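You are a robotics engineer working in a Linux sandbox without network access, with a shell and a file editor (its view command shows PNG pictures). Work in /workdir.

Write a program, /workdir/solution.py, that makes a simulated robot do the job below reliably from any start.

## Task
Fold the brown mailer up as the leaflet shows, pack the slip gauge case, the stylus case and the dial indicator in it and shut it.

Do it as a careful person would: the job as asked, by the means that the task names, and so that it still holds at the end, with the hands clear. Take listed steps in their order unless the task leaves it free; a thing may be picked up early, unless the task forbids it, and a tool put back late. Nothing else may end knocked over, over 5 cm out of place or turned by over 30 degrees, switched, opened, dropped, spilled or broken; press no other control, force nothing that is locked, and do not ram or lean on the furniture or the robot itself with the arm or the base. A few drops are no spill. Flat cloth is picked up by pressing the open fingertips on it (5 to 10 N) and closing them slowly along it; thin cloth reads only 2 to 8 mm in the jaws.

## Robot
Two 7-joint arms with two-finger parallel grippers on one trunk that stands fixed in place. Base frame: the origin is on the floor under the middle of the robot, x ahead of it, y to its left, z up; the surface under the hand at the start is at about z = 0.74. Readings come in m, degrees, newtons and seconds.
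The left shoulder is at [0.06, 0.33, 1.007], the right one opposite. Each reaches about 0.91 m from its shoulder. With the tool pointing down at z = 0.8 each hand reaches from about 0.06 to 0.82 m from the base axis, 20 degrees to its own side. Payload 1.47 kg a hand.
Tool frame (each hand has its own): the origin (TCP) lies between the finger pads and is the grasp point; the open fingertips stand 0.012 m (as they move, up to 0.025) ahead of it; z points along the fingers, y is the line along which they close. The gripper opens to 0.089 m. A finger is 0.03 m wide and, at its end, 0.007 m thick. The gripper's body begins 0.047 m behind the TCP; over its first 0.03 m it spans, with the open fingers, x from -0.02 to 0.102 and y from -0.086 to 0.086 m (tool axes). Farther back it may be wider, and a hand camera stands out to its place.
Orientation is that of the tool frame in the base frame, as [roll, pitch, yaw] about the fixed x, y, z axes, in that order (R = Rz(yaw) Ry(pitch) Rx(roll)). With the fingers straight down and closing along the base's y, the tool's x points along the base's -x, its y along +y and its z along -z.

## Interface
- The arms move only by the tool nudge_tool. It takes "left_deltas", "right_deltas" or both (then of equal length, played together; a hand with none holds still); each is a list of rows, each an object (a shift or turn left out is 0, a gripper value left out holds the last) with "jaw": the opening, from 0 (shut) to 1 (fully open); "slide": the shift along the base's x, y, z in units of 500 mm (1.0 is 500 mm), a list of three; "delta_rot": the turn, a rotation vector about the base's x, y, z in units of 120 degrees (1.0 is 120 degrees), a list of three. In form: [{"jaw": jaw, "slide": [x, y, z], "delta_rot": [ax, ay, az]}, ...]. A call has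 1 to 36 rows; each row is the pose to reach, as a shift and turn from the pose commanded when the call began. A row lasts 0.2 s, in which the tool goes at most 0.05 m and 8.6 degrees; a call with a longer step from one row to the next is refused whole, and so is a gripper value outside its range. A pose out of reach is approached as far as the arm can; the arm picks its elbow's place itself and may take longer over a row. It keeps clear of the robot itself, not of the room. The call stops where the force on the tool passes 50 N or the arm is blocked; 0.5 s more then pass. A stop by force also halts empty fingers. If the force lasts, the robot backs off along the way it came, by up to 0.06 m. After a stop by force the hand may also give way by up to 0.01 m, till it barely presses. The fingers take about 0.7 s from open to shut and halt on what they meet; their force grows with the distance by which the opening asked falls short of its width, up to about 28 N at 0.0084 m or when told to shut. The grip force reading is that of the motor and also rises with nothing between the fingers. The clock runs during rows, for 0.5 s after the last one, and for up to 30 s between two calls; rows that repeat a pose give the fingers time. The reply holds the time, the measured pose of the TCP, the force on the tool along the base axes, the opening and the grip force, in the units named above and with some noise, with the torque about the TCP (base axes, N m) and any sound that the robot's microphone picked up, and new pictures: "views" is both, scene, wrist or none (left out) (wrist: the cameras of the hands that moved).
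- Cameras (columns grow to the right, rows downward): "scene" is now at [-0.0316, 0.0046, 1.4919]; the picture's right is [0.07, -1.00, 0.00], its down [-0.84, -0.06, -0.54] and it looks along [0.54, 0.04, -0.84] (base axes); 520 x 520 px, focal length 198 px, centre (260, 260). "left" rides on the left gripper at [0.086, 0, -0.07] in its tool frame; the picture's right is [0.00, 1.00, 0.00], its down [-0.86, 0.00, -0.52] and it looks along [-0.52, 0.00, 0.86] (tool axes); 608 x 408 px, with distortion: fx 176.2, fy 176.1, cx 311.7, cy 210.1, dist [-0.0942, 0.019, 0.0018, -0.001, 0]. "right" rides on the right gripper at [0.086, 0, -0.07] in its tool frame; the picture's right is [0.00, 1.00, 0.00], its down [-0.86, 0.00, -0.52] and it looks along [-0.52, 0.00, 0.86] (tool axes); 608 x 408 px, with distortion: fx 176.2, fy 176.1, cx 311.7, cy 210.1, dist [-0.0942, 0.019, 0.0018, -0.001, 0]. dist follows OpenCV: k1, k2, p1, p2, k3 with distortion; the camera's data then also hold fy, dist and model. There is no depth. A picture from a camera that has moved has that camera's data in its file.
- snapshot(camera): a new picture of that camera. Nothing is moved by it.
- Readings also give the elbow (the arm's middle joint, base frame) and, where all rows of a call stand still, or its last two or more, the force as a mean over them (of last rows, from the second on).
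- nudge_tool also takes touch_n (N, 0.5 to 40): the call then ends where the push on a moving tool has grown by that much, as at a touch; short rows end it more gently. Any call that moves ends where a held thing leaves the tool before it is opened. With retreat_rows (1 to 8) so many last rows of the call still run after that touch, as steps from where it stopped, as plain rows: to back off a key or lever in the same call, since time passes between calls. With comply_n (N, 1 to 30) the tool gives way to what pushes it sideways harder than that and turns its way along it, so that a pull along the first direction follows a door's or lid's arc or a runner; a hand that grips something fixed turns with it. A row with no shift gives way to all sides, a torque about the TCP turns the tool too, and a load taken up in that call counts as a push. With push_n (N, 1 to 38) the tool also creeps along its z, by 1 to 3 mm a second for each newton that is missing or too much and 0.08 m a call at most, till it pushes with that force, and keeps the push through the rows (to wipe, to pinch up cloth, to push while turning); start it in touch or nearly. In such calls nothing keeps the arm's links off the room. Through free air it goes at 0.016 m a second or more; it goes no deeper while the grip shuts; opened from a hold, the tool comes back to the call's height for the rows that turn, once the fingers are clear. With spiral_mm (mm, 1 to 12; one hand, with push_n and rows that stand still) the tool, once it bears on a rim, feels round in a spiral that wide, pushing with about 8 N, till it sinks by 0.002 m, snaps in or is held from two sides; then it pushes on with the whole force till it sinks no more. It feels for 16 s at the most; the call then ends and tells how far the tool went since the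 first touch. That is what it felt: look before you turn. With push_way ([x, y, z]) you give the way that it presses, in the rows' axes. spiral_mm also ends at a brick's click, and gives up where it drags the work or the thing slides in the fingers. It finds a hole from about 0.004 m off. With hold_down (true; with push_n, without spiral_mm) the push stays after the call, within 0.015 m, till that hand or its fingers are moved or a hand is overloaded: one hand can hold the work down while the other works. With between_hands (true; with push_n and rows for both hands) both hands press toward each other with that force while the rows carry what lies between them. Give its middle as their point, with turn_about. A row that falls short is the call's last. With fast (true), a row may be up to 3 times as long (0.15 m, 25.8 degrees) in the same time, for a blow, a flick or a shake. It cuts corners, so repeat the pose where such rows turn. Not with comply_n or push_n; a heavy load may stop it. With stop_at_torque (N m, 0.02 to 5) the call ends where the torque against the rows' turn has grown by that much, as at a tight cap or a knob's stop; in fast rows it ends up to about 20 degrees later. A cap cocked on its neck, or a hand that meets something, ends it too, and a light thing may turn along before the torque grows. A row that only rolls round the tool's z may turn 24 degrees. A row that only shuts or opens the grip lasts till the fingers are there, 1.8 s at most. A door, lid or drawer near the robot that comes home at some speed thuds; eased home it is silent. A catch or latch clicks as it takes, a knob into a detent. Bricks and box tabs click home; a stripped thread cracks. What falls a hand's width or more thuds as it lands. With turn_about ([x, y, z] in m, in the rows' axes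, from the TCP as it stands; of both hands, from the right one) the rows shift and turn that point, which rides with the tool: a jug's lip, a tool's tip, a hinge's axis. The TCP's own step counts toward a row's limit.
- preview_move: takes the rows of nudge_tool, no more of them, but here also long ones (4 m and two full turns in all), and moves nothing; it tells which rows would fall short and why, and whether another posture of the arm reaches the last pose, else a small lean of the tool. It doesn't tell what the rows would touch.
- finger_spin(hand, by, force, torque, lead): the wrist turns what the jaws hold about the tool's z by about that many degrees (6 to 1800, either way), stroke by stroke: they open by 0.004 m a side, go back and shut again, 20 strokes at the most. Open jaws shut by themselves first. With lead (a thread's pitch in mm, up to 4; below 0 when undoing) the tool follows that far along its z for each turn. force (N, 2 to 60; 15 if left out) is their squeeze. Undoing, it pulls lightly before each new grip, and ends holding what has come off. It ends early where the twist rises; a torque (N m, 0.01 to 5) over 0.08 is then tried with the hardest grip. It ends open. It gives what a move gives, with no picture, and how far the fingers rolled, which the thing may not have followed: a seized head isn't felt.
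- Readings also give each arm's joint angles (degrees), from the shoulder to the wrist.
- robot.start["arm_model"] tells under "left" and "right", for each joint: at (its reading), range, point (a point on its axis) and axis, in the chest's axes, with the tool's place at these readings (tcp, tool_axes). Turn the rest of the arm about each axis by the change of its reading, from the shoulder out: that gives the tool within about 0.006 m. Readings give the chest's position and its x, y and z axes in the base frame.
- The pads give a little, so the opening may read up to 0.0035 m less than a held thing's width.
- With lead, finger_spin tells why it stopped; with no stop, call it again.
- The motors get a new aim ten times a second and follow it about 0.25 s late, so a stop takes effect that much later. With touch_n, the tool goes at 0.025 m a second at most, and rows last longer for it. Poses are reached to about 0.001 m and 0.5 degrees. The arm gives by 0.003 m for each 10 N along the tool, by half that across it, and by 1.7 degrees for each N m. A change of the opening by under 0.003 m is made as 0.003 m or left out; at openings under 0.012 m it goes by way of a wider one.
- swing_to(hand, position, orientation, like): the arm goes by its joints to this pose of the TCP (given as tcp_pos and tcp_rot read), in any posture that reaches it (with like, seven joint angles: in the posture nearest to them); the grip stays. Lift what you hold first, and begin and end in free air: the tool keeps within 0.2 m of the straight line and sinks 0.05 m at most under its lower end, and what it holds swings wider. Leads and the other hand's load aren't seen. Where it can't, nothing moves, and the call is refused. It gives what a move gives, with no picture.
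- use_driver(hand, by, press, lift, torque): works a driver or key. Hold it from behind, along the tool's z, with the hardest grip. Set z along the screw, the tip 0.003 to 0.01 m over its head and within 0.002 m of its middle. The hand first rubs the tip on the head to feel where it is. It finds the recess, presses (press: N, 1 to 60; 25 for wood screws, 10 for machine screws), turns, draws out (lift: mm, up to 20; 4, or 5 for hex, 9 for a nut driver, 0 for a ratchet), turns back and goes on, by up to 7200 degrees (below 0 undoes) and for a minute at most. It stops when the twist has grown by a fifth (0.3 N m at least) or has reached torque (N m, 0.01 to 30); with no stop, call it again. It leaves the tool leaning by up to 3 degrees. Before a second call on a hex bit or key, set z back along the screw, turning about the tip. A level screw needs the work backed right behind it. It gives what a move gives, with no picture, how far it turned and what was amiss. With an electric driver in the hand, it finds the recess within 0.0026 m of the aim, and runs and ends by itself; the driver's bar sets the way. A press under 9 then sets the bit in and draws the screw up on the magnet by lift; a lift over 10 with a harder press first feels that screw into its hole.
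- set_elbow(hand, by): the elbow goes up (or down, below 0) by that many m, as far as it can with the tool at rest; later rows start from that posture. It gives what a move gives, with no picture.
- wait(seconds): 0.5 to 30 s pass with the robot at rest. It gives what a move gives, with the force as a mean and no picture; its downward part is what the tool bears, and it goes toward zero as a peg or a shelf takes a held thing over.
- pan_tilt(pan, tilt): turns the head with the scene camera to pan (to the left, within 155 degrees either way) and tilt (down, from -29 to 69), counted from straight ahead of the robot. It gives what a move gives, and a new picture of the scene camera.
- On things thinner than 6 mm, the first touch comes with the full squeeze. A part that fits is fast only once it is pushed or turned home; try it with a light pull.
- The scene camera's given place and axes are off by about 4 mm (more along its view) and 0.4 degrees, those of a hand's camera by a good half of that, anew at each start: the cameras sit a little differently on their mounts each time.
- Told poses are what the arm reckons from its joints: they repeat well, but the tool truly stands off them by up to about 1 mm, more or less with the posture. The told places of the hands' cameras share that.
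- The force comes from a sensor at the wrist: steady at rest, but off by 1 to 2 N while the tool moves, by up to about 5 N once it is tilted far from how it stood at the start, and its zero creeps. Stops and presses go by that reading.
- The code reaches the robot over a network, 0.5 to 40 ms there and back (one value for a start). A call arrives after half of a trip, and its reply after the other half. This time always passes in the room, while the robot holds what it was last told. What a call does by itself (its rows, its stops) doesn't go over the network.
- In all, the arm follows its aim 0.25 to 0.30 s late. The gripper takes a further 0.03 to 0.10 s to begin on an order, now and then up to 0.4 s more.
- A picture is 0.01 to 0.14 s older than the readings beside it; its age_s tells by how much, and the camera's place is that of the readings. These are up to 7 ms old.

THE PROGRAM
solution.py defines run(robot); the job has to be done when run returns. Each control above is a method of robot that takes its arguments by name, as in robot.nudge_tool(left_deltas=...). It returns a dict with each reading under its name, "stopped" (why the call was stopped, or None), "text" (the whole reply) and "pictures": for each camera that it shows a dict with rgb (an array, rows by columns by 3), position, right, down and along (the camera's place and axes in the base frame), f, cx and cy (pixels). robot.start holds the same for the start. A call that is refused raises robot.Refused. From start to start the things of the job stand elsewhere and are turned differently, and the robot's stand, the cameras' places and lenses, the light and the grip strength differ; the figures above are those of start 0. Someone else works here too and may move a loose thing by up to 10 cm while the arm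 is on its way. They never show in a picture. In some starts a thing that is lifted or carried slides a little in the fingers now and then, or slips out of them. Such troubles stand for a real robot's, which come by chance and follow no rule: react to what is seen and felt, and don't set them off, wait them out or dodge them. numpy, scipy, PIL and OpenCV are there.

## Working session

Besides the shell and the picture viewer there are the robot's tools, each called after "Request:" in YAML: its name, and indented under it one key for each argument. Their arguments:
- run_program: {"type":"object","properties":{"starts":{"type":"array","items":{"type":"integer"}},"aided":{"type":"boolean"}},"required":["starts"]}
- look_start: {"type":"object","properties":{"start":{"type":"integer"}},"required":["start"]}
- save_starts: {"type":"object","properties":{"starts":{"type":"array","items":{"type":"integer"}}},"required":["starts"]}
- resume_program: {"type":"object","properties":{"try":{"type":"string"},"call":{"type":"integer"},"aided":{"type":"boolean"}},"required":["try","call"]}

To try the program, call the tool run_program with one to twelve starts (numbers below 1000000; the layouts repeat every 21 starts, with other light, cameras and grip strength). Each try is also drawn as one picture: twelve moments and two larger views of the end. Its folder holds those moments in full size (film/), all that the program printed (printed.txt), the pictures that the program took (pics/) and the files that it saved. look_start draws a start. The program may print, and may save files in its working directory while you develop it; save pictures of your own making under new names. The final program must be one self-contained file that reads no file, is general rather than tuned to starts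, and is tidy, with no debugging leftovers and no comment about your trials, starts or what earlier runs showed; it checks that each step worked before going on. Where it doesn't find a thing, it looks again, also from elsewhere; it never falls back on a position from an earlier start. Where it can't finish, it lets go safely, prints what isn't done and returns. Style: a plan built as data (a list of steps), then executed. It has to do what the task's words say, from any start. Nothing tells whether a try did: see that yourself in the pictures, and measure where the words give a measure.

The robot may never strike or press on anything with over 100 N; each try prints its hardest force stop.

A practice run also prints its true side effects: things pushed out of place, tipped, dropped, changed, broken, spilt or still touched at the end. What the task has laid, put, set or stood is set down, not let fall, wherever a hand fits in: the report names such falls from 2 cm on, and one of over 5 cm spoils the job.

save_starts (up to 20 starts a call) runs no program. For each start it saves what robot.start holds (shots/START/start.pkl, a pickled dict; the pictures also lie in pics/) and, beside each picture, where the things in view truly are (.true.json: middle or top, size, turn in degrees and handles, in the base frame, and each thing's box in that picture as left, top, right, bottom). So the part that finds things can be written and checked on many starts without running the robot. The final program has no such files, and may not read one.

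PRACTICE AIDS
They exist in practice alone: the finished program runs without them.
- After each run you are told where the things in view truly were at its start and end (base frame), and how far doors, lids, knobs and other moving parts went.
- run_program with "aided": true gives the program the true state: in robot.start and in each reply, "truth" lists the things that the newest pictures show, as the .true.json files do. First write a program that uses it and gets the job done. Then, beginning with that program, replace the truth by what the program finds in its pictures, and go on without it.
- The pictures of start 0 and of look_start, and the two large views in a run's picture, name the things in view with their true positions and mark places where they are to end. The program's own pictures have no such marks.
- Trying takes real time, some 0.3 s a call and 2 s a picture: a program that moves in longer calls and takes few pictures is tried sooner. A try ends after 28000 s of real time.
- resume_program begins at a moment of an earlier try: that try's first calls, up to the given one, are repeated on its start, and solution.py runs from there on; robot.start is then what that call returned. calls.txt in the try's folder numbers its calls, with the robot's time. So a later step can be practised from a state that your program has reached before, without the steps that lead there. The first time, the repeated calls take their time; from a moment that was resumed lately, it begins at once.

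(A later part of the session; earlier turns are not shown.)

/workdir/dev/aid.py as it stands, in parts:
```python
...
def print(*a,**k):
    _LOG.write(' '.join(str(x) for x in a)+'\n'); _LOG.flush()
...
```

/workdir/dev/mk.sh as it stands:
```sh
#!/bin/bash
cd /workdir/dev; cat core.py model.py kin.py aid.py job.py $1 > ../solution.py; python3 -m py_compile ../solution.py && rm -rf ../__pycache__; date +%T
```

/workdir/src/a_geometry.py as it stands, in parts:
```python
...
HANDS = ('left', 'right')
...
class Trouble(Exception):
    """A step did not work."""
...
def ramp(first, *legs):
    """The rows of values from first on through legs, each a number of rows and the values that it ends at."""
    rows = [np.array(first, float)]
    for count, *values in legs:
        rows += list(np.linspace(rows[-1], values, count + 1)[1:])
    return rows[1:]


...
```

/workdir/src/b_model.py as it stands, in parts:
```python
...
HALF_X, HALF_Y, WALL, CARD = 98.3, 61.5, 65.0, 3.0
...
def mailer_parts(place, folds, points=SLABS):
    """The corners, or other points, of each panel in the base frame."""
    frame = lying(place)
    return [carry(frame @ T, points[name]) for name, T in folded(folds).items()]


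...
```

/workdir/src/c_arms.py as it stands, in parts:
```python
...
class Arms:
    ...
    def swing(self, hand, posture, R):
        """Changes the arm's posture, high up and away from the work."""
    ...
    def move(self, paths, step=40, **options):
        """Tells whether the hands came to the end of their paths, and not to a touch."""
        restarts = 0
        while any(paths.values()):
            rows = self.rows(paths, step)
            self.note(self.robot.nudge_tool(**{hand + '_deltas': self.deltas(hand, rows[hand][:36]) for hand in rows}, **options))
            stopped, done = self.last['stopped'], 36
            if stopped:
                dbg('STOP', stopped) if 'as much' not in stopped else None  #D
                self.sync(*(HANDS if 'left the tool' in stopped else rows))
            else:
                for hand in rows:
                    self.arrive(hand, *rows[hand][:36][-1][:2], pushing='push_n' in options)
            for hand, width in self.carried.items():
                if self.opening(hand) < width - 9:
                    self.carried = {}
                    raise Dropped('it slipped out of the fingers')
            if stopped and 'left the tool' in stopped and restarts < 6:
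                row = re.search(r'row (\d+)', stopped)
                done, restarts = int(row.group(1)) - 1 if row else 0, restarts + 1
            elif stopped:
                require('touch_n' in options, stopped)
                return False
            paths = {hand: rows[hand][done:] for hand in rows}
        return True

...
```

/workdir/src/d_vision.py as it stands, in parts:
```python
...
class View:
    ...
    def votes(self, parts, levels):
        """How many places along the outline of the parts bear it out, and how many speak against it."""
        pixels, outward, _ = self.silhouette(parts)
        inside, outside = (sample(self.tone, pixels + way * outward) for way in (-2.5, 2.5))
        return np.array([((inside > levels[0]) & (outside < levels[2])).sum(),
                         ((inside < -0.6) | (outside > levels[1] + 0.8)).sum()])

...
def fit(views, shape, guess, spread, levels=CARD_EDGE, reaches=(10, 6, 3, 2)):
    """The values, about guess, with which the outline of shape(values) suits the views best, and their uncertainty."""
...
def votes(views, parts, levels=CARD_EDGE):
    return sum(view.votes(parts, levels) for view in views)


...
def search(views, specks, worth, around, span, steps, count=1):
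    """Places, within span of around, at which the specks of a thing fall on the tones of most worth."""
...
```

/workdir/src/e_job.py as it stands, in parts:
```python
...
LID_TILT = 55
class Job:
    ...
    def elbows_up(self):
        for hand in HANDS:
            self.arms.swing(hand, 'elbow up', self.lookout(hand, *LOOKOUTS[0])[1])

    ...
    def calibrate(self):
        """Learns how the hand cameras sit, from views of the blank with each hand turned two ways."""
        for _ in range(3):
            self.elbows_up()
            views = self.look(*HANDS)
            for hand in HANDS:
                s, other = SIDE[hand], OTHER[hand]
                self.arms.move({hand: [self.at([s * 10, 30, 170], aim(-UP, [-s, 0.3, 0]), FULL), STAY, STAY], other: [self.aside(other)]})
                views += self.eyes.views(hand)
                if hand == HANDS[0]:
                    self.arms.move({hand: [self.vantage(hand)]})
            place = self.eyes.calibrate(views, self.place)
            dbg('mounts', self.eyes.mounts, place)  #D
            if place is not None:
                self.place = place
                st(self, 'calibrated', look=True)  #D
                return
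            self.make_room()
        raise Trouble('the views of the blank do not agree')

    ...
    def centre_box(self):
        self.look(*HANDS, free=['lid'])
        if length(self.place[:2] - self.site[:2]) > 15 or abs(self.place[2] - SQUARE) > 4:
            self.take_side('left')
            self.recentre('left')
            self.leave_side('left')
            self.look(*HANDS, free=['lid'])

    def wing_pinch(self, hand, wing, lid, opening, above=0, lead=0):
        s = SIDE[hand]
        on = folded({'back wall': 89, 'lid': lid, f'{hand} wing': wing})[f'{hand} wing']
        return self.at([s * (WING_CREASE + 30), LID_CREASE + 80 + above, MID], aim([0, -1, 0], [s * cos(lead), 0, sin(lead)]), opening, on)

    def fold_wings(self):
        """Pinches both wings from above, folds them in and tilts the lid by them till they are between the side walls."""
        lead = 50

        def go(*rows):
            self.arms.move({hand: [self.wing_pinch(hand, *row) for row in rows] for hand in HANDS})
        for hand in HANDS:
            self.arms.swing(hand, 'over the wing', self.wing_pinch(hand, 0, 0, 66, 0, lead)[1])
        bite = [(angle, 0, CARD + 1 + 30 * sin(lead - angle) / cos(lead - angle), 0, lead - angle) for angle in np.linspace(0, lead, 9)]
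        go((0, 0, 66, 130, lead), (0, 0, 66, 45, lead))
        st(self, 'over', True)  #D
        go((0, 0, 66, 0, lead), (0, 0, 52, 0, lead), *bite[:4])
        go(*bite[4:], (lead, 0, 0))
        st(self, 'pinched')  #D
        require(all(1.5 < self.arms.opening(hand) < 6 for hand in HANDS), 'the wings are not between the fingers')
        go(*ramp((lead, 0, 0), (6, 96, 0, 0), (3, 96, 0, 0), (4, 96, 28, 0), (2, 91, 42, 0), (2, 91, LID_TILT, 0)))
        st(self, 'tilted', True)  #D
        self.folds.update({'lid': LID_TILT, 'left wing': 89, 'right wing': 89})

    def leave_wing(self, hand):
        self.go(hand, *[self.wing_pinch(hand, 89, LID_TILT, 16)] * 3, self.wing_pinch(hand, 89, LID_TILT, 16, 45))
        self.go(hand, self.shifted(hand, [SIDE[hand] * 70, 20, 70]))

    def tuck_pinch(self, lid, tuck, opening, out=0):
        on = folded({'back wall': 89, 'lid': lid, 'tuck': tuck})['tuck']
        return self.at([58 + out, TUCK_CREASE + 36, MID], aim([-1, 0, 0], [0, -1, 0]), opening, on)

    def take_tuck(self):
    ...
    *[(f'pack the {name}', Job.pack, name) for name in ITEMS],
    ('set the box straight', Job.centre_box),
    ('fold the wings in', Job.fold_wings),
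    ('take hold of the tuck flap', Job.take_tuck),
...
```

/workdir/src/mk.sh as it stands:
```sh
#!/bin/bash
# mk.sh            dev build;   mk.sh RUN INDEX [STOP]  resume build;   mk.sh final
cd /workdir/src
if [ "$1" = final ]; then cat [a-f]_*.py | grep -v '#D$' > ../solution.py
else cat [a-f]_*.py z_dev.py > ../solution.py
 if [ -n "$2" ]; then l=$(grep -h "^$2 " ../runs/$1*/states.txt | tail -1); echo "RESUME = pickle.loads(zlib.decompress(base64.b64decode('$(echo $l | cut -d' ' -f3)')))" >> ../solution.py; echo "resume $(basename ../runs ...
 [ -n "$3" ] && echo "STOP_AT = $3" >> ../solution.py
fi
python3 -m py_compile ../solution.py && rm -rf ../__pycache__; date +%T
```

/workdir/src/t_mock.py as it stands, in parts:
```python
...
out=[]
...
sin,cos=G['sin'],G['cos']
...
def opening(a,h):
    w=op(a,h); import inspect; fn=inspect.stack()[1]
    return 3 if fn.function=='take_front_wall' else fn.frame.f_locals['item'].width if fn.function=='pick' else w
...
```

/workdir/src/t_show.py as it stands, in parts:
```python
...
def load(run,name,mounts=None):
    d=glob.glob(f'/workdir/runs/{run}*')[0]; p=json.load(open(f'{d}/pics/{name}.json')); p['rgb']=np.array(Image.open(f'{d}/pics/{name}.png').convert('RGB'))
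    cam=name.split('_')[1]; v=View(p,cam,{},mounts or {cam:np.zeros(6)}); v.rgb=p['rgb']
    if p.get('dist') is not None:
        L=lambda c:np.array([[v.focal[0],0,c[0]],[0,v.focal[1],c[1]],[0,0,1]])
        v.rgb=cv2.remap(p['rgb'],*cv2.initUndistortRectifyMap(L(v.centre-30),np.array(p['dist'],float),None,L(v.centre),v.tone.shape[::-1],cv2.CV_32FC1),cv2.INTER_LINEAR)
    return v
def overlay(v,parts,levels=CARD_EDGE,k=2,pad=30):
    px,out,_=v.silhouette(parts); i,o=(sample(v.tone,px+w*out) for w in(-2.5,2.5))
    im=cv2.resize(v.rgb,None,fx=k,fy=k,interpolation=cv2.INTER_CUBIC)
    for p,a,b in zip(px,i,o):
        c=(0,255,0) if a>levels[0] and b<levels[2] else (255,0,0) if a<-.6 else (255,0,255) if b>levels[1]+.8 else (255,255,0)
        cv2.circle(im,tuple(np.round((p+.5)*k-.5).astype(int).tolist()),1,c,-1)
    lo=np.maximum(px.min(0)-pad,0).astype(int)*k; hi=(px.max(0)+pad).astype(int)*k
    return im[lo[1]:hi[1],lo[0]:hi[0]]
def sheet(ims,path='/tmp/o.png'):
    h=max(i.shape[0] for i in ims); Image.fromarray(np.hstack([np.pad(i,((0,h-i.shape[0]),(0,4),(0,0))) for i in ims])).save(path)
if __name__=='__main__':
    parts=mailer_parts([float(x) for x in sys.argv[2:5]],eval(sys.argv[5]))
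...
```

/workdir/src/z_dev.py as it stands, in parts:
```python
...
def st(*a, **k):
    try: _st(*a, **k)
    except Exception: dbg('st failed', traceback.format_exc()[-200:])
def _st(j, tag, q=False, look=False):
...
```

```bash
cd /workdir/src; python3 - <<'EOF'
s=open('e_job.py').read()
def rep(a,b):
    global s
    assert s.count(a)==1,(s.count(a),a)
    s=s.replace(a,b)
a=s.index("    def fold_wings(self"); b=s.index("    def leave_wing(")
s=s[:a]+'''    def fold_wings(self):
        """Pinches both wings from above, folds them in and tilts the lid by them till they are between the side walls."""
        lead = 50

        def go(*rows):
            self.arms.move({hand: [self.wing_pinch(hand, *row) for row in rows] for hand in HANDS})
        for _ in range(3):
            self.centre_box()
            lid = self.folds['lid']
            for hand in HANDS:
                self.arms.swing(hand, 'over the wing', self.wing_pinch(hand, 0, lid, 66, 0, lead)[1])
            bite = [(angle, lid, CARD + 1 + 30 * sin(lead - angle) / cos(lead - angle), 0, lead - angle) for angle in np.linspace(0, lead, 9)]
            go((0, lid, 66, 130, lead), (0, lid, 66, 45, lead))
            st(self, 'over', True)  #D
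            go((0, lid, 66, 0, lead), (0, lid, 52, 0, lead), *bite[:4])
            go(*bite[4:], (lead, lid, 0))
            st(self, 'pinched')  #D
            if all(1.5 < self.arms.opening(hand) < 6 for hand in HANDS):
                go(*ramp((lead, lid, 0), (6, 96, lid, 0), (3, 96, lid, 0), (4, 96, 28, 0), (2, 91, 42, 0), (2, 91, LID_TILT, 0)))
                st(self, 'tilted', True)  #D
                self.folds.update({'lid': LID_TILT, 'left wing': 89, 'right wing': 89})
                return
            go(*bite[::-1], (0, lid, 66, 130, lead))
            self.elbows_up()
        raise Trouble('the wings do not come between the fingers')

'''+s[b:]
rep("    ('set the box straight', Job.centre_box),\n","")
open('e_job.py','w').write(s)
EOF
cat > ../dev/sum.py <<'EOF'
"""sum.py RUN [all|STEP..]: anomalies of each try of a run"""
import sys,glob,re
for d in sorted(glob.glob(f'/workdir/runs/{sys.argv[1]}*')):
    try: L=open(d+'/log.txt').read().split('\n')
    except OSError: continue
    print('##',d.split('/')[-1]); step=''; errs=[]; full=sys.argv[2:]; out=[]; fine=''; tb=False; prev=''
    for l in L:
        l=re.sub(r' [lr][bf]e=(89|90|91)\b','',l); q=re.findall(r'q\[([^]]*)\]',l)
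        if l.startswith('=='): step=l.split()[1]; continue
        if 'all' in full or step in full: print(step,l[:210]); continue
        l=re.sub(r'q\[[^]]*\]','',l); show=False
        if l.startswith('FAILED'): tb=True
        if l.startswith('failed'): tb=False; show=True
        if tb: show='Trouble:' in l or 'Error' in l or 'Refused' in l
        if l.startswith('  fit'):
            w=l.split(); show=w[1]!='1' and step!='0' or int(w[-2])<4.5*int(w[-1])
        if l.startswith(('looked','calibrated')):
            m=re.search(r'B\(([^,]*),([^,]*),',l); errs.append(f'{m[1]},{m[2]}' if m else '?')
        if l.startswith('   fine'): fine=re.search(r'\] \S+ (\[[^]]*\])',l)[1]
        if l.startswith(('STOP','  packed','site','END','end','mounts','Traceback','st failed','NOTE')) or 'None' in l and l.startswith(('  hover','  items')): show='left the tool' not in l or step in('1','17','18','19')
        if l.startswith('  astray'):
            v=[float(x) for x in re.search(r'\[([^]]*)\]',l)[1].split()]; show=not(v[2]<-4 and abs(v[0])<5 and abs(v[1])<5)
        if l.startswith(('parked','stroked t')) and step=='1': out.append(l[0])
        F=[[float(x) for x in f.split(',')] for f in re.findall(r'F\(([^)]*)\)',l)]
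        if any(max(abs(f[0]),abs(f[1]))>(12 if f[2]>12 or step=='3' else 5) for f in F) or (l.startswith(('over','set ','inside','gripped','shoved')) and step!='3' and any(abs(f[2])>5 for f in F)): show=True
        m=re.search(r'B\(([^,]*),([^,]*),[^;]*;([^)]*)\)',l)
        if m and step not in('0','1') and (max(abs(float(m[1])),abs(float(m[2])))>(12 if step in'34' else 7 if step=='23' else 4) or abs(float(m[3]))>2): show=True
        if l.startswith('roll110') and not re.search(r'[lr]wt=(9\d|10\d)',l): show=True
        if any(abs(float(x.split(',')[6]))>172 or abs(float(x.split(',')[0]))>170 for x in q): l+=' QLIM'; show=True
        if 'heard' in l and 'click, click' not in l: show=True
        if show: print(step,l[:190])
    print('moves',''.join(out),'walls',fine,'errs',' '.join(errs))
EOF
./mk.sh; timeout 60 python3 t_mock.py 4; python3 ../dev/sum.py 044
```

```text
12:41:44
Could not fold the wings in: the wings do not come between the fingers.
Not done: fold the wings in; take hold of the tuck flap; fold the tuck flap; shut the lid.
4 [517. 112.  45.] [495. -10. -90.] 308 t534 c247 p45 dial[470 446] slip[ 515 -474] styl[ 635 -474] S S S
## 044_start10
17   packed slip gauge case (array([60.,  2., 12.]), -90, 0)
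18   packed stylus case (array([23.,  6., 11.]), -90, 0)
19   packed dial indicator (array([-34.,   9.,  11.]), -90, 0)
21 over t431 L(-120,66,194)F(-6,0,5)w67 R(120,67,194)F(8,-1,7)w67 B(0,1,1;0)  
24 tucked t481 L(-24,-15,103)F(-1,-3,2)w43 R(93,12,71)F(3,-1,15)w0 B(-1,6,1;-1) lid=58 tf=119 
24 entered t483 L(-24,-22,85)F(-0,-1,3)w45 R(93,12,71)F(2,-1,15)w0 B(-1,6,1;-1) lid=67 tf=117  QLIM
24 turned t484 L(-24,-39,99)F(-1,1,4)w70 R(93,12,71)F(2,-0,15)w0 B(-1,6,1;-1) lid=69 tf=103 
24 pressed t489 L(-24,-39,68)F(-2,5,8)w72 R(93,12,71)F(2,-1,16)w0 B(-1,6,1;-1) lid=91 tf=89 
24 end t493 P(496.6,-9.6,-90.0) front wall~88 back wall~88 lid~90  bw=91 fw=89 
24 END real 425
moves  walls  errs 0.1,-1.7 -0.2,-2.0 1.1,-1.6 0.5,-1.9
```

Request:
run_program:
  starts: [4,18,13]
  aided: true

```text
start 4: the program ran to its end; ended at 570 s after 316 calls; force stops 0; side effects: none; picture: runs/045_start4/film.png
truly, at the start (base frame, m): brown mailer middle [0.517, 0.112, 0.741], turned 45.0 degrees; slip gauge case middle [0.506, -0.218, 0.749], turned 51.0 degrees; brown mailer inside top [0.514, 0.115, 0.743], turned 45.0 degrees; stylus case middle [0.638, -0.21, 0.748], turned 12.0 degrees; dial indicator middle [0.465, 0.409, 0.748], turned 56.0 degrees; brown mailer left front ear middle [0.497, -0.04, 0.741], turned to -0.0 degrees (shut 90.0, open 0.0); brown mailer left wall top middle [0.4, -0.007, 0.741], turned to 0.0 degrees (shut 90.0, open 0.0); brown mailer left inner wall middle [0.375, -0.032, 0.741], turned to 0.0 degrees (shut 90.0, open 0.0); brown mailer left outer wall middle [0.425, 0.019, 0.741], turned to 0.0 degrees (shut 90.0, open 0.0); brown mailer front wall middle [0.584, 0.046, 0.741], turned to 0.0 degrees (shut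 90.0, open 0.0); brown mailer lid middle [0.384, 0.243, 0.741], turned to -0.0 degrees (shut 90.0, open 0.0); brown mailer back wall middle [0.45, 0.178, 0.741], turned to -0.0 degrees (shut 90.0, open 0.0); brown mailer tuck flap middle [0.321, 0.305, 0.741], turned to -0.0 degrees (shut 90.0, open 0.0); brown mailer right lid wing middle [0.462, 0.323, 0.741], turned to 0.0 degrees (shut 90.0, open 0.0); brown mailer left lid wing middle [0.305, 0.164, 0.741], turned to 0.0 degrees (shut 90.0, open 0.0); brown mailer left back ear middle [0.365, 0.09, 0.741], turned to 0.0 degrees (shut 90.0, open 0.0)
truly, at the end (base frame, m): brown mailer left wall top middle [0.506, 0.088, 0.806], turned to 92.7 degrees (shut 90.0, open 0.0); brown mailer right wall top middle [0.5, -0.102, 0.806], turned to 91.7 degrees (shut 90.0, open 0.0); brown mailer left lid wing middle [0.506, 0.08, 0.78], turned to 89.1 degrees (shut 90.0, open 0.0); brown mailer left outer wall middle [0.506, 0.091, 0.774], turned to 89.6 degrees (shut 90.0, open 0.0); brown mailer left inner wall middle [0.506, 0.084, 0.774], turned to 86.7 degrees (shut 90.0, open 0.0); brown mailer lid middle [0.503, -0.007, 0.804], turned to 91.0 degrees (shut 90.0, open 0.0); brown mailer right outer wall middle [0.5, -0.106, 0.774], turned to 89.6 degrees (shut 90.0, open 0.0); brown mailer right lid wing middle [0.501, -0.094, 0.78], turned to 89.1 degrees (shut 90.0, open 0.0); brown mailer right inner wall middle [0.5, -0.098, 0.774], turned to 87.7 degrees (shut 90.0, open 0.0); brown mailer front wall middle [0.441, -0.005, 0.774], turned to 89.2 degrees (shut 90.0, open 0.0); brown mailer tuck flap middle [0.444, -0.005, 0.773], turned to 88.6 degrees (shut 90.0, open 0.0); brown mailer back wall middle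 [0.564, -0.009, 0.774], turned to 91.2 degrees (shut 90.0, open 0.0)
truly, parts that move: brown mailer left front ear turns from 90 (shut) to 0 (open) degrees: -0 at the start, -1.8 to 172 on the way, 89.5 at the end; brown mailer left wall top turns from 90 (shut) to 0 (open) degrees: 0 at the start, -0.6 to 99.2 on the way, 92.7 at the end; brown mailer left inner wall turns from 90 (shut) to 0 (open) degrees: 0 at the start, 0 to 110 on the way, 86.7 at the end; brown mailer left outer wall turns from 90 (shut) to 0 (open) degrees: 0 at the start, -0.3 to 90.4 on the way, 89.6 at the end; brown mailer front wall turns from 90 (shut) to 0 (open) degrees: 0 at the start, 0 to 135.6 on the way, 89.2 at the end; brown mailer lid turns from 90 (shut) to 0 (open) degrees: -0 at the start, -2.7 to 91 on the way, 91 at the end; brown mailer back wall turns from 90 (shut) to 0 (open) degrees: -0 at the start, -0.5 to 91.2 on the way, 91.2 at the end; brown mailer tuck flap turns from 90 (shut) to 0 (open) degrees: -0 at the start, -1.5 to 119.1 on the way, 88.6 at the end
The mailer is folded, packed and shut.

start 18: the program ran to its end; ended at 611 s after 340 calls; force stops 0; side effects: none; picture: runs/045_start18/film.png
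truly, at the start (base frame, m): brown mailer middle [0.676, 0.031, 0.741], turned 91.0 degrees; slip gauge case middle [0.567, -0.349, 0.749], turned -31.0 degrees; brown mailer inside top [0.672, 0.031, 0.743], turned 91.0 degrees; stylus case middle [0.521, -0.255, 0.748], turned -136.0 degrees; dial indicator middle [0.644, 0.37, 0.748], turned 126.0 degrees; brown mailer right lid wing middle [0.486, 0.138, 0.741], turned to 0.0 degrees (shut 90.0, open 0.0); brown mailer tuck flap middle [0.401, 0.025, 0.741], turned to -0.0 degrees (shut 90.0, open 0.0); brown mailer lid middle [0.489, 0.027, 0.741], turned to -0.0 degrees (shut 90.0, open 0.0); brown mailer right back ear middle [0.58, 0.152, 0.741], turned to 0.0 degrees (shut 90.0, open 0.0); brown mailer back wall middle [0.582, 0.029, 0.741], turned to -0.0 degrees (shut 90.0, open 0.0); brown mailer right outer wall middle [0.673, 0.162, 0.741], turned to 0.0 degrees (shut 90.0, open 0.0); brown mailer right wall top middle [0.672, 0.198, 0.741], turned to 0.0 degrees (shut 90.0, open 0.0); brown mailer left lid wing middle [0.491, -0.084, 0.741], turned to 0.0 degrees (shut 90.0, open 0.0); brown mailer right inner wall middle [0.671, 0.233, 0.741], turned to 0.0 degrees (shut 90.0, open 0.0); brown mailer left back ear middle [0.586, -0.093, 0.741], turned to 0.0 degrees (shut 90.0, open 0.0); brown mailer right front ear middle [0.766, 0.156, 0.741], turned to -0.0 degrees (shut 90.0, open 0.0)
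truly, at the end (base frame, m): brown mailer left wall top middle [0.497, 0.083, 0.807], turned to 89.8 degrees (shut 90.0, open 0.0); brown mailer right wall top middle [0.496, -0.107, 0.806], turned to 92.4 degrees (shut 90.0, open 0.0); brown mailer left lid wing middle [0.497, 0.075, 0.78], turned to 89.1 degrees (shut 90.0, open 0.0); brown mailer left outer wall middle [0.497, 0.086, 0.774], turned to 89.6 degrees (shut 90.0, open 0.0); brown mailer left inner wall middle [0.497, 0.079, 0.775], turned to 89.6 degrees (shut 90.0, open 0.0); brown mailer lid middle [0.497, -0.012, 0.804], turned to 91.0 degrees (shut 90.0, open 0.0); brown mailer right outer wall middle [0.496, -0.111, 0.774], turned to 89.6 degrees (shut 90.0, open 0.0); brown mailer right lid wing middle [0.497, -0.1, 0.78], turned to 88.9 degrees (shut 90.0, open 0.0); brown mailer right inner wall middle [0.496, -0.104, 0.774], turned to 87.2 degrees (shut 90.0, open 0.0); brown mailer front wall middle [0.435, -0.012, 0.774], turned to 89.2 degrees (shut 90.0, open 0.0); brown mailer tuck flap middle [0.438, -0.012, 0.773], turned to 88.6 degrees (shut 90.0, open 0.0); brown mailer back wall middle [0.557, -0.012, 0.774], turned to 91.2 degrees (shut 90.0, open 0.0)
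truly, parts that move: brown mailer right lid wing turns from 90 (shut) to 0 (open) degrees: 0 at the start, -5.4 to 90.7 on the way, 88.9 at the end; brown mailer tuck flap turns from 90 (shut) to 0 (open) degrees: -0 at the start, -0.4 to 118.2 on the way, 88.6 at the end; brown mailer lid turns from 90 (shut) to 0 (open) degrees: -0 at the start, -3.1 to 91 on the way, 91 at the end; brown mailer right back ear turns from 90 (shut) to 0 (open) degrees: 0 at the start, -6.3 to 172 on the way, 89.6 at the end; brown mailer back wall turns from 90 (shut) to 0 (open) degrees: -0 at the start, -0.5 to 91.2 on the way, 91.2 at the end; brown mailer right outer wall turns from 90 (shut) to 0 (open) degrees: 0 at the start, 0 to 90.4 on the way, 89.6 at the end; brown mailer right wall top turns from 90 (shut) to 0 (open) degrees: 0 at the start, 0 to 98.7 on the way, 92.4 at the end; brown mailer left lid wing turns from 90 (shut) to 0 (open) degrees: 0 at the start, -4 to 90.8 on the way, 89.1 at the end
The mailer is folded, packed and shut.

start 13: the program ran to its end; ended at 223 s after 125 calls; force stops 0; side effects: none; picture: runs/045_start13/film.png
truly, at the start (base frame, m): brown mailer middle [0.443, -0.08, 0.741], turned -112.0 degrees; slip gauge case middle [0.448, -0.427, 0.749], turned 70.0 degrees; brown mailer inside top [0.447, -0.081, 0.743], turned -112.0 degrees; stylus case middle [0.651, -0.335, 0.748], turned 172.0 degrees; dial indicator middle [0.432, 0.229, 0.748], turned -171.0 degrees; brown mailer left outer wall middle [0.493, 0.042, 0.741], turned to 0.0 degrees (shut 90.0, open 0.0); brown mailer left wall top middle [0.506, 0.075, 0.741], turned to 0.0 degrees (shut 90.0, open 0.0); brown mailer left front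 ear middle [0.404, 0.069, 0.741], turned to -0.0 degrees (shut 90.0, open 0.0); brown mailer left inner wall middle [0.52, 0.107, 0.741], turned to 0.0 degrees (shut 90.0, open 0.0); brown mailer left back ear middle [0.576, -0.001, 0.741], turned to 0.0 degrees (shut 90.0, open 0.0); brown mailer front wall middle [0.357, -0.044, 0.741], turned to 0.0 degrees (shut 90.0, open 0.0); brown mailer back wall middle [0.531, -0.115, 0.741], turned to -0.0 degrees (shut 90.0, open 0.0); brown mailer left lid wing middle [0.659, -0.047, 0.741], turned to 0.0 degrees (shut 90.0, open 0.0); brown mailer right inner wall middle [0.367, -0.267, 0.741], turned to 0.0 degrees (shut 90.0, open 0.0); brown mailer right back ear middle [0.483, -0.228, 0.741], turned to 0.0 degrees (shut 90.0, open 0.0); brown mailer right lid wing middle [0.575, -0.253, 0.741], turned to 0.0 degrees (shut 90.0, open 0.0)
truly, at the end (base frame, m): brown mailer middle [0.483, -0.063, 0.741], turned -91.0 degrees; slip gauge case middle [0.459, -0.52, 0.749], turned 125.0 degrees; brown mailer inside top [0.487, -0.063, 0.743], turned -91.0 degrees; stylus case middle [0.622, -0.516, 0.748], turned -55.0 degrees; dial indicator middle [0.468, 0.402, 0.748], turned 145.0 degrees; brown mailer right lid wing middle [0.577, -0.176, 0.863], turned to -0.1 degrees (shut 90.0, open 0.0); brown mailer front wall middle [0.41, -0.062, 0.771], turned to 67.8 degrees (shut 90.0, open 0.0); brown mailer left front ear middle [0.411, 0.061, 0.77], turned to -1.3 degrees (shut 90.0, open 0.0); brown mailer lid middle [0.579, -0.065, 0.862], turned to 0.9 degrees (shut 90.0, open 0.0); brown mailer right back ear middle [0.526, -0.155, 0.779], turned to 98.5 degrees (shut 90.0, open 0.0); brown mailer tuck flap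 middle [0.602, -0.065, 0.947], turned to -0.0 degrees (shut 90.0, open 0.0); brown mailer left lid wing middle [0.58, 0.047, 0.863], turned to 1.1 degrees (shut 90.0, open 0.0); brown mailer right inner wall middle [0.48, -0.265, 0.742], turned to -0.1 degrees (shut 90.0, open 0.0); brown mailer right wall top middle [0.481, -0.23, 0.742], turned to 0.1 degrees (shut 90.0, open 0.0); brown mailer right front ear middle [0.434, -0.155, 0.781], turned to 93.8 degrees (shut 90.0, open 0.0); brown mailer right outer wall middle [0.481, -0.194, 0.742], turned to 0.0 degrees (shut 90.0, open 0.0)
truly, parts that move: brown mailer left outer wall turns from 90 (shut) to 0 (open) degrees: 0 at the start, -0.2 to 2.1 on the way, 0.2 at the end; brown mailer left wall top turns from 90 (shut) to 0 (open) degrees: 0 at the start, -0.7 to 4.9 on the way, -0.6 at the end; brown mailer left front ear turns from 90 (shut) to 0 (open) degrees: -0 at the start, -1.7 to -0 on the way, -1.3 at the end; brown mailer left inner wall turns from 90 (shut) to 0 (open) degrees: 0 at the start, 0 to 1.2 on the way, 0.6 at the end; brown mailer left back ear turns from 90 (shut) to 0 (open) degrees: 0 at the start, -5.9 to 1.4 on the way, -0.8 at the end; brown mailer front wall turns from 90 (shut) to 0 (open) degrees: 0 at the start, 0 to 135.5 on the way, 67.8 at the end; brown mailer back wall turns from 90 (shut) to 0 (open) degrees: -0 at the start, -0.7 to 92.3 on the way, 73.8 at the end; brown mailer left lid wing turns from 90 (shut) to 0 (open) degrees: 0 at the start, 0 to 1.2 on the way, 1.1 at the end
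Could not fold the right ears in: the right back ear does not fold.
Not done: fold the right ears in; let go of the front wall; fold the left ears in; set the walls square; roll the right wall over its ears; click the right tabs home; take hold of the right wall; let go of the left ears; roll the left wall over its ears; click the left tabs home; let go of the right wall; bring the elbows up; pack the slip gauge case; pack the stylus case; pack the dial indicator; fold the wings in; take hold of the tuck flap; fold the tuck flap; shut the lid.
```

```bash
python3 /workdir/dev/sum.py 045
```

```text
## 045_start13
0 site [475. -60. -90.] 324 0
2 mounts {'scene': array([0., 0., 0., 0., 0., 0.]), 'left': array([ 3.58, -0.31, -0.98, -0.05,  0.18,  0.32]), 'right': array([-1.17,  1.98, -2.19, -0.06, -0.04, -0.05])} [467.89 -55.21 -93.87
4 hold t147 L(-30,-8,5)F(-4,-6,20)w0 R(100,204,18)F(0,0,-2)w0 B(-3,4,1;3) bw=12 lid=6 rlw=14 
4 eased t150 L(-29,-8,5)F(-4,-6,22)w0 R(101,181,75)F(0,0,-0)w0 B(-3,5,1;3) bw=40 rlw=3 
5 <run_path>.Trouble: the right back ear does not fold
5 failed t220 L(-35,-63,39)F(-0,-0,0)w3 R(181,46,34)F(-0,0,0)w45 B(3,2,2;0)t1 bw=78 rbe=99 
5 END real 391
moves ppps walls  errs 0.3,-2.8 0.9,-0.8 3.5,-0.7 2.2,-0.9
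## 045_start18
0 site [495. -10. -90.] 416 0
1   fit 1 [587.5  35.1 191.9] [3.3 1.9 1.8] 31 365
1   fit 5 [607.4  25.3 180.3] [0.7 0.5 0.2] 448 7
1   fit 1 [ 553.5   17.3 -136.2] [2.3 2.1 1.2] 19 396
1   fit 5 [ 587.1   17.9 -154.7] [0.9 0.5 0.2] 391 17
2 mounts {'scene': array([0., 0., 0., 0., 0., 0.]), 'left': array([-0.5 ,  0.  , -0.73,  0.08,  0.1 , -0.17]), 'right': array([-0.13, -0.65,  0.86, -0.02, -0.04,  0.09])} [496.26 -10.32 -91.57
4 brought t194 L(-36,-76,35)F(-0,0,0)w3 R(223,58,151)F(-0,0,0)w0 B(-2,1,2;0)   QLIM
4 beside t196 L(-35,-75,35)F(-0,0,0)w3 R(170,205,18)F(-2,0,0)w0 B(-2,1,2;0)   QLIM
4   fit 1 [491.4  -4.3 -89.7  83.6  78.9] [0.6 0.5 0.1 0.4 1.6] 337 340
4   fit 7 [491.5  -4.3 -89.7  83.7  78.9] [0.7 0.5 0.1 0.4 1.6] 336 332
4   fit 5 [491.4  -4.3 -89.7  83.5  79. ] [0.6 0.5 0.1 0.4 1.6] 338 342
4   fit 5 [491.4  -4.2 -89.7  83.4  79. ] [0.6 0.5 0.1 0.5 1.6] 334 347
7 pinched t305 L(-231,-60,140)F(-0,0,0)w0 R(35,-76,35)F(-0,1,0)w3 B(-0,-1,2;-0) rbe=98  QLIM
17   packed slip gauge case (array([61.,  3., 12.]), 90, 0)
18   packed stylus case (array([23.,  2., 11.]), 90, 0)
19 STOP stopped in row 14 (left hand): the held thing left the tool; the commanded pose is now the measured one
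19 STOP stopped in row 5 (left hand): the held thing left the tool; the commanded pose is now the measured one
19   packed dial indicator (array([-34.,  11.,  11.]), -90, 0)
23 entered t600 L(-24,-22,84)F(-2,-1,4)w44 R(94,11,72)F(-0,-1,14)w0 B(-0,6,1;-2) liw=90 lwt=90 lid=67 tf=117  QLIM
23 end t611 P(495.4,-12.9,-89.0) front wall~88 back wall~90 lid~91  bw=91 fw=89 liw=90 lwt=90 
23 END real 1038
moves pppsssssss walls [90.1, 90.8] errs 0.6,-1.5 -0.3,-0.3 -1.2,-0.1 -1.7,-0.5 -0.5,-0.0 -1.8,1.1 2.5,-1.4 0.6,-2.1 0.0,-1.5 -1.5,-0.0 -1.7,-0.3 -2.0,-0.1 -1.3,-0.5
## 045_start4
0 site [495. -10. -90.] 308 0
1   fit 1 [499.5  52.3   7.3] [2.1 1.2 0.9] 83 243
1   fit 5 [500.5  58.7  13.1] [0.6 0.4 0.2] 405 7
1   fit 1 [491.2  23.5 -19.9] [2.7 1.9 0.9] 38 355
1   fit 5 [491.5  29.1  -6.6] [0.5 0.4 0.2] 451 7
1   fit 1 [488.8  -0.8 -45.3] [1.6 1.5 0.7] 47 398
1   fit 5 [490.    3.8 -32.1] [0.7 0.5 0.2] 453 10
2 mounts {'scene': array([0., 0., 0., 0., 0., 0.]), 'left': array([ 3.13,  1.53, -0.93, -0.17,  0.12,  0.11]), 'right': array([-0.63,  1.52, -0.87, -0.16, -0.18,  0.12])} [495.9  -11.27 -89.22
3   fit 1 [502.7 -10.7 -90.2  80.2] [0.5 0.7 0.1 1.6] 402 174
3   fit 7 [502.1 -10.3 -90.2   9.4] [0.3 0.5 0.1 1.2] 609 24
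17   packed slip gauge case (array([61.,  4., 12.]), -90, 0)
18   packed stylus case (array([22.,  3., 11.]), -90, 0)
19   packed dial indicator (array([-35.,   8.,  11.]), -91, 0)
20 pinched t515 L(-107,34,145)F(-2,0,1)w3 R(107,33,144)F(2,-0,0)w3 B(-2,2,1;4) llw=46 rlw=54 
20 tilted t519 L(-86,-17,93)F(2,-0,6)w3 R(86,-20,89)F(-3,0,1)w3 B(4,5,6;3)t2 llw=88 lid=53 rlw=94 
23 entered t559 L(-24,-21,85)F(-0,-2,2)w45 R(94,12,70)F(2,-3,16)w0 B(-2,6,1;-1) lid=67 tf=117  QLIM
23 end t570 P(498.8,-7.7,-90.7) front wall~88 back wall~87 lid~90  bw=91 fw=89 
23 END real 983
moves pppssssss walls [88.6, 86.8] errs -0.1,0.6 -0.3,-0.9 -0.3,-0.1 -0.7,-0.7 -0.9,-1.2 -0.5,-0.7 -2.0,-1.7 1.0,-1.0 1.8,-1.8 0.8,-0.4 -1.4,-1.2 0.4,-0.6
```

```bash
cd /workdir; python3 dev/sum.py 045_start13 5 | sed 's/q\[[^]]*\]//g' | grep "^5" | cut -c1-140 | head -14; python3 dev/sum.py 045_start4 3 20 | grep "^3\|^20" | sed 's/q\[[^]]*\]//g' | cut -c1-150;  python3 dev/sum.py 045_start18 4 8 13 14| grep "^4\|^8\|^1[34]" | sed 's/q\[[^]]*\]//g'| cut -c1-150
```

```text
5 pinched t185 L(-35,-77,35)F(1,-1,0)w3 R(230,-60,140)F(0,0,0)w0 B(2,2,2;0) bw=78 lid=7 
5 brought t186 L(-34,-63,38)F(-0,-0,0)w3 R(226,-57,140)F(-0,0,0)w0 B(3,2,2;0) bw=76 lid=7 
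5 backed t191 L(-35,-63,39)F(-0,-0,1)w3 R(89,-46,34)F(1,0,0)w43 B(2,3,2;0)t1 bw=75 rfe=112 
5 squeezed t194 L(-34,-64,39)F(0,-3,1)w3 R(70,-60,34)F(-0,3,0)w7 B(3,1,2;0)t1 bw=74 rfe=172 
5 7.0 17.3
5 backed t203 L(-35,-63,38)F(-0,-1,-0)w3 R(88,46,34)F(0,0,0)w44 B(3,2,2;0) bw=92 lid=7 rbe=112 rlw=3 
5 squeezed t206 L(-37,-64,38)F(-3,-3,0)w3 R(73,62,34)F(4,2,2)w7 B(1,1,2;0) bw=89 lid=-4 rbe=172 rlw=-4 
5 6.6 8.4
5 backed t214 L(-35,-63,38)F(-0,-1,0)w3 R(88,45,34)F(0,1,-1)w43 B(3,2,2;0) bw=92 rbe=113 
5 squeezed t217 L(-36,-64,38)F(-3,-3,0)w3 R(71,62,35)F(3,1,4)w7 B(1,1,2;0) bw=89 lid=-5 rbe=172 rlw=-4 
5 6.6 7.8
5 FAILED Traceback (most recent call last):
5   File "solution.py", line 1425, in run
5     step(job, *arguments)
3 ready t153 L(-30,-150,50)F(0,0,-0)w0 R(-15,43,50)F(0,-1,-0)w0 B(-0,-1,2;0)  
3 push t161 L(-31,-138,0)F(-2,-12,6)w0 R(-16,48,4)F(2,-0,20)w0 B(-2,4,1;0)  
3 arc t167 L(-30,-76,45)F(0,0,-0)w0 R(-15,53,5)F(1,5,22)w0 B(-2,11,1;-1) fw=8 
3 over t171 L(-30,-43,29)F(0,-0,-1)w0 R(-15,42,5)F(1,5,22)w0 B(-2,1,1;-1) fw=8 
3   astray right [ -1.7  -0.8 -16.6] 0.2 1.0 175.2
3   fit 1 [502.7 -10.7 -90.2  80.2] [0.5 0.7 0.1 1.6] 402 174
3   fit 7 [502.1 -10.3 -90.2   9.4] [0.3 0.5 0.1 1.2] 609 24
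3 looked t179 P(502.1,-10.3,-90.2) front wall~9 B(-0.3,-0.1,2.0;0) fw=8 
3 ready t184 L(-30,-151,50)F(0,0,-0)w0 R(-15,43,50)F(-0,-1,0)w0 B(-0,-0,2;0)  
3 push t191 L(-30,-136,0)F(-1,-11,5)w0 R(-16,48,4)F(2,-0,21)w0 B(-1,5,1;0)  
3 arc t197 L(-29,-84,53)F(1,-3,-1)w0 R(-16,50,4)F(1,1,21)w0 B(-1,7,1;0) fw=78 
3 over t201 L(-29,-44,33)F(-0,-5,3)w0 R(-15,42,4)F(2,1,22)w0 B(0,-1,1;0) fw=136 
3   astray right [ -1.3  -1.7 -14.6] 0.3 0.9 204.3
3   fit 1 [506.7 -10.7 -90.5  67.5] [0.6 0.7 0.1 0.6] 559 17
3 looked t208 P(506.7,-10.7,-90.5) front wall~67 B(-0.7,-0.7,2.0;0) fw=68 
20   fit 1 [496.6  -8.6 -90.7   5.6] [0.3 0.4 0.2 0.5] 575 3
20 looked t494 P(496.6,-8.6,-90.7) front wall~88 back wall~87 lid~6 B(0.4,-0.6,1.0;1) 
20 SWING left over the wing [ -76.   57.  129.  120.  -46.   98. -161.] [ -74.9   58.3  128.4  119.6  -47.    99.4 -160.2] 498.8 None
20 SWING right over the wing [ -76.   57.  129.  120.  -46.   98. -160.] [ -74.9   58.6  128.5  119.6  -47.1   99.5 -159.1] 503.0 None
20 over t505 L(-118,52,192)F(0,0,-1)w66 R(116,52,191)F(-1,-1,0)w66 B(0,-1,1;1) lid=3 
20 STOP stopped in row 7 (right hand): the held thing left the tool; the commanded pose is now the measured one
20 pinched t515 L(-107,34,145)F(-2,0,1)w3 R(107,33,144)F(2,-0,0)w3 B(-2,2,1;4) llw=46 rlw=54 
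20 tilted t519 L(-86,-17,93)F(2,-0,6)w3 R(86,-20,89)F(-3,0,1)w3 B(4,5,6;3)t2 llw=88 lid=53 rlw=94 
4 pinched t193 L(-35,-76,35)F(-0,0,0)w3 R(220,60,151)F(-1,-0,0)w0 B(-1,-0,2;0)  
4 brought t194 L(-36,-76,35)F(-0,0,0)w3 R(223,58,151)F(-0,0,0)w0 B(-2,1,2;0)  
4 beside t196 L(-35,-75,35)F(-0,0,0)w3 R(170,205,18)F(-2,0,0)w0 B(-2,1,2;0)  
4 under t198 L(-43,-74,50)F(1,1,5)w3 R(100,204,18)F(-1,0,0)w0 B(-7,4,23;1)t8 lwt=5 rlw=3 
4 hold t208 L(-30,-9,4)F(-5,-5,19)w0 R(100,204,18)F(-1,0,-1)w0 B(-8,1,1;2) bw=11 lid=6 rlw=13 
4 eased t211 L(-29,-8,4)F(-4,-6,23)w0 R(100,181,74)F(-1,1,1)w0 B(-7,2,1;2) bw=39 
4   astray left [ -1.7   0.6 -11.7] 0.3 0.3 212.6
4 hold t218 L(-187,-9,11)F(-2,-10,29)w0 R(101,181,74)F(-1,1,1)w0 B(-8,-1,2;1) bw=38 
4 bent t221 L(-187,-8,11)F(-1,-8,28)w0 R(100,-59,90)F(-2,3,3)w0 B(-7,-4,2;0) lbe=-3 rbe=-3 rlw=9 
4   astray left [  0.3  -0.8 -11.5] 0.5 0.4 236.6
4   fit 1 [491.4  -4.3 -89.7  83.6  78.9] [0.6 0.5 0.1 0.4 1.6] 337 340
4   fit 7 [491.5  -4.3 -89.7  83.7  78.9] [0.7 0.5 0.1 0.4 1.6] 336 332
4   fit 5 [491.4  -4.3 -89.7  83.5  79. ] [0.6 0.5 0.1 0.4 1.6] 338 342
4   fit 5 [491.4  -4.2 -89.7  83.4  79. ] [0.6 0.5 0.1 0.5 1.6] 334 347
4   fit 1 [491.5  -3.7 -89.5  84.6  67.2] [1.  0.8 0.2 0.4 7.9] 373 45
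4 looked t246 P(491.5,-3.7,-89.5) front wall~67 back wall~85 B(-1.7,-0.5,2.0;-1) lid=7 
8   fit 1 [493.9 -10.8 -90.   74.4] [0.6 1.  0.3 0.8] 231 40
8 looked t334 P(493.9,-10.8,-90.0) front wall~76 back wall~74 B(-1.8,1.1,2.0;-0) bw=75 fw=76 rbe=98 
8 astride t337 L(-95,3,28)F(-0,0,0)w30 R(35,-73,37)F(-0,0,0)w3 B(-2,-1,2;-0) rbe=98 
8    fine [-95.1   2.6  28.4] [-0.3  0.3  0.4] 29.6 [73.4, 73.9] [-1.8 -0.9  2. ]
8    fine [-95.1   2.6  28.7] [-0.6 -0.2  3.7] 3.1 [73.5, 73.9] [-1.8 -0.9  1. ]
8    fine [-89.6   2.5  26.2] [ 1.1 -7.6 21.3] 3.6 [75.4, 76.1] [-1.8 -0.9  1. ]
8    fine [-94.4   3.2  10.1] [-1.9 -3.  11.2] 3.1 [90.0, 90.7] [0.2 1.1 1. ]
8    fine [-95.1   3.1  10. ] [-0.6  0.2  0.6] 2.9 [90.1, 90.8] [-0.8  0.1  2. ]
8   fit 1 [496.4  -8.5 -89.9  90.4] [0.4 0.8 0.2 0.6] 264 12
8 looked t350 P(496.4,-8.5,-89.9) front wall~88 back wall~90 B(2.5,-1.4,2.0;-0) bw=91 fw=90 
13 SWING left elbow out [ -97.   69.  121.  131.  -23.   70. -141.] [ -95.4   70.7  121.2  130.8  -25.2   71.3 -138.9] 389.9 None
13 beside t392 L(-250,-25,8)F(-0,0,0)w0 R(95,-25,35)F(-0,0,0)w10 B(0,-1,2;0) 
13 level t396 L(-215,-25,20)F(-1,1,-0)w0 R(95,-25,35)F(0,-0,-0)w10 B(0,-1,3;0)t1 liw=7 low=13 lwt=7 
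13 risen t398 L(-106,-25,112)F(-1,1,0)w0 R(96,-25,35)F(1,-1,-0)w10 B(1,-1,2;0) liw=6 low=82 lwt=7 
13 roll110 t404 L(-78,-25,42)F(-0,0,2)w54 R(96,-25,35)F(0,-0,-0)w10 B(1,-1,2;0) liw=8 low=90 lwt=98 
13 deep t406 L(-84,-25,12)F(-0,0,3)w45 R(96,-25,35)F(-1,0,-0)w10 B(0,-1,2;0) liw=55 low=89 lwt=98 
13 closed t410 L(-95,-25,11)F(2,1,2)w9 R(95,-25,35)F(-3,-0,0)w10 B(0,-1,2;0) liw=104 low=90 lwt=76 
14 pressed t415 L(-94,-19,67)F(-7,-4,24)w0 R(96,-25,35)F(1,1,-0)w10 B(1,-1,1;0) liw=89 lwt=90 heard: click, click
14   astray left [ -0.8   1.1 -11.4] 0.2 0.6 416.2
```

```bash
cd /workdir/src; cat > t_loc.py <<'EOF'
"""shots(run): the snapshots of a try with truth; helpers for offline fits"""
import re,ast,os,pickle,zlib,base64
exec(open('/workdir/src/t_show.py').read().split("if __name__")[0])
np.set_printoptions(precision=1,suppress=True,linewidth=200)
def shots(run):
    d=glob.glob(f'/workdir/runs/{run}*')[0]
    pics=sorted(os.path.basename(p)[:-4] for p in glob.glob(d+'/pics/*.png') if not os.path.basename(p).startswith('000'))
    T=[ast.literal_eval(l) for l in open(d+'/truths.txt')]
    S=[pickle.loads(zlib.decompress(base64.b64decode(l.split()[2]))) for l in open(d+'/states.txt')]
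    out=[]
    for (call,cam,truth),pic in zip(T,pics):
        assert pic.endswith(cam),(pic,cam)
        s=[x for x in S if x['call']<call][-1]; nxt=([x for x in S if x['call']>=call]+[s])[0]
        th={x['name']:x for x in truth}; m=th.get('brown mailer')
        folds={n[13:].replace('lid wing','wing').replace('tuck flap','tuck'):t['now'] for n,t in th.items() if 'now' in t}
        out.append(dict(call=call,cam=cam,pic=pic,step=s['index'],job=s['job'],after=nxt['job'],th=th,folds=folds,place=m and np.array([m['centre'][0]*1000,m['centre'][1]*1000,m['yaw']]),run=run))
    return out
def view(s): return load(s['run'],s['pic'],s['after']['mounts'])
EOF
timeout 200 python3 - <<'EOF'
exec(open('/workdir/src/t_loc.py').read())
for run in ('041','045_start4','045_start13','045_start18'):
    S=[s for s in shots(run) if s['step']==4][:2]; V=[view(s) for s in S]; F={**S[0]['folds'],**S[1]['folds']}
    print(run,S[0]['place'],[F.get(k) for k in('back wall','lid','front wall')])
    for free in (['back wall','front wall'],['back wall','lid','front wall']):
        base={'back wall':78,'front wall':67,'lid':4 if 'lid' in free else 0}
        shape=lambda v:mailer_parts(v[:3],{**base,**dict(zip(free,v[3:]))})
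        v,d=fit(V,shape,[*S[0]['job']['site'],*[base[k] for k in free]],[12,12,5]+[8]*len(free))
        print('   ',v[:3]-S[0]['place'],v[3:],d,votes(V,shape(v)))
    if run=='045_start18': sheet([overlay(x,shape(v)) for x in V])
EOF
```

```text
041 [490.  -2. -90.] [None, 6.5, None]
    [1.7 0.5 0.2] [82.2 66.4] [0.6 0.5 0.1 0.6 0.6] [535  43]
    [1.6 0.5 0.2] [79.5  6.4 66.5] [0.6 0.5 0.1 1.3 2.3 0.6] [573  20]
045_start4 [492.  -4. -91.] [None, None, None]
    [ 1.3 -0.9  0.2] [83.2 66.4] [0.6 0.6 0.1 0.5 0.6] [530  18]
    [ 0.9 -0.7  0.1] [80.2  6.5 66.7] [0.6 0.6 0.1 1.2 2.1 0.6] [582  14]
045_start13 [474. -57. -89.] [None, 7.6, None]
    [ 0.9  2.2 -0.3] [83.7 66.3] [0.6 0.6 0.1 0.5 0.6] [500  25]
    [ 0.8  2.2 -0.3] [80.8  5.8 66.4] [0.7 0.6 0.1 1.3 2.2 0.6] [537  22]
045_start18 [491.  -2. -90.] [None, 6.9, None]
    [ 0.4 -2.3  0.3] [83.6 79. ] [0.6 0.5 0.1 0.4 1.6] [340 337]
    [ 0.1 -2.2  0.3] [80.2  6.5 79.3] [0.6 0.5 0.1 1.2 2.  1.6] [398 327]
```

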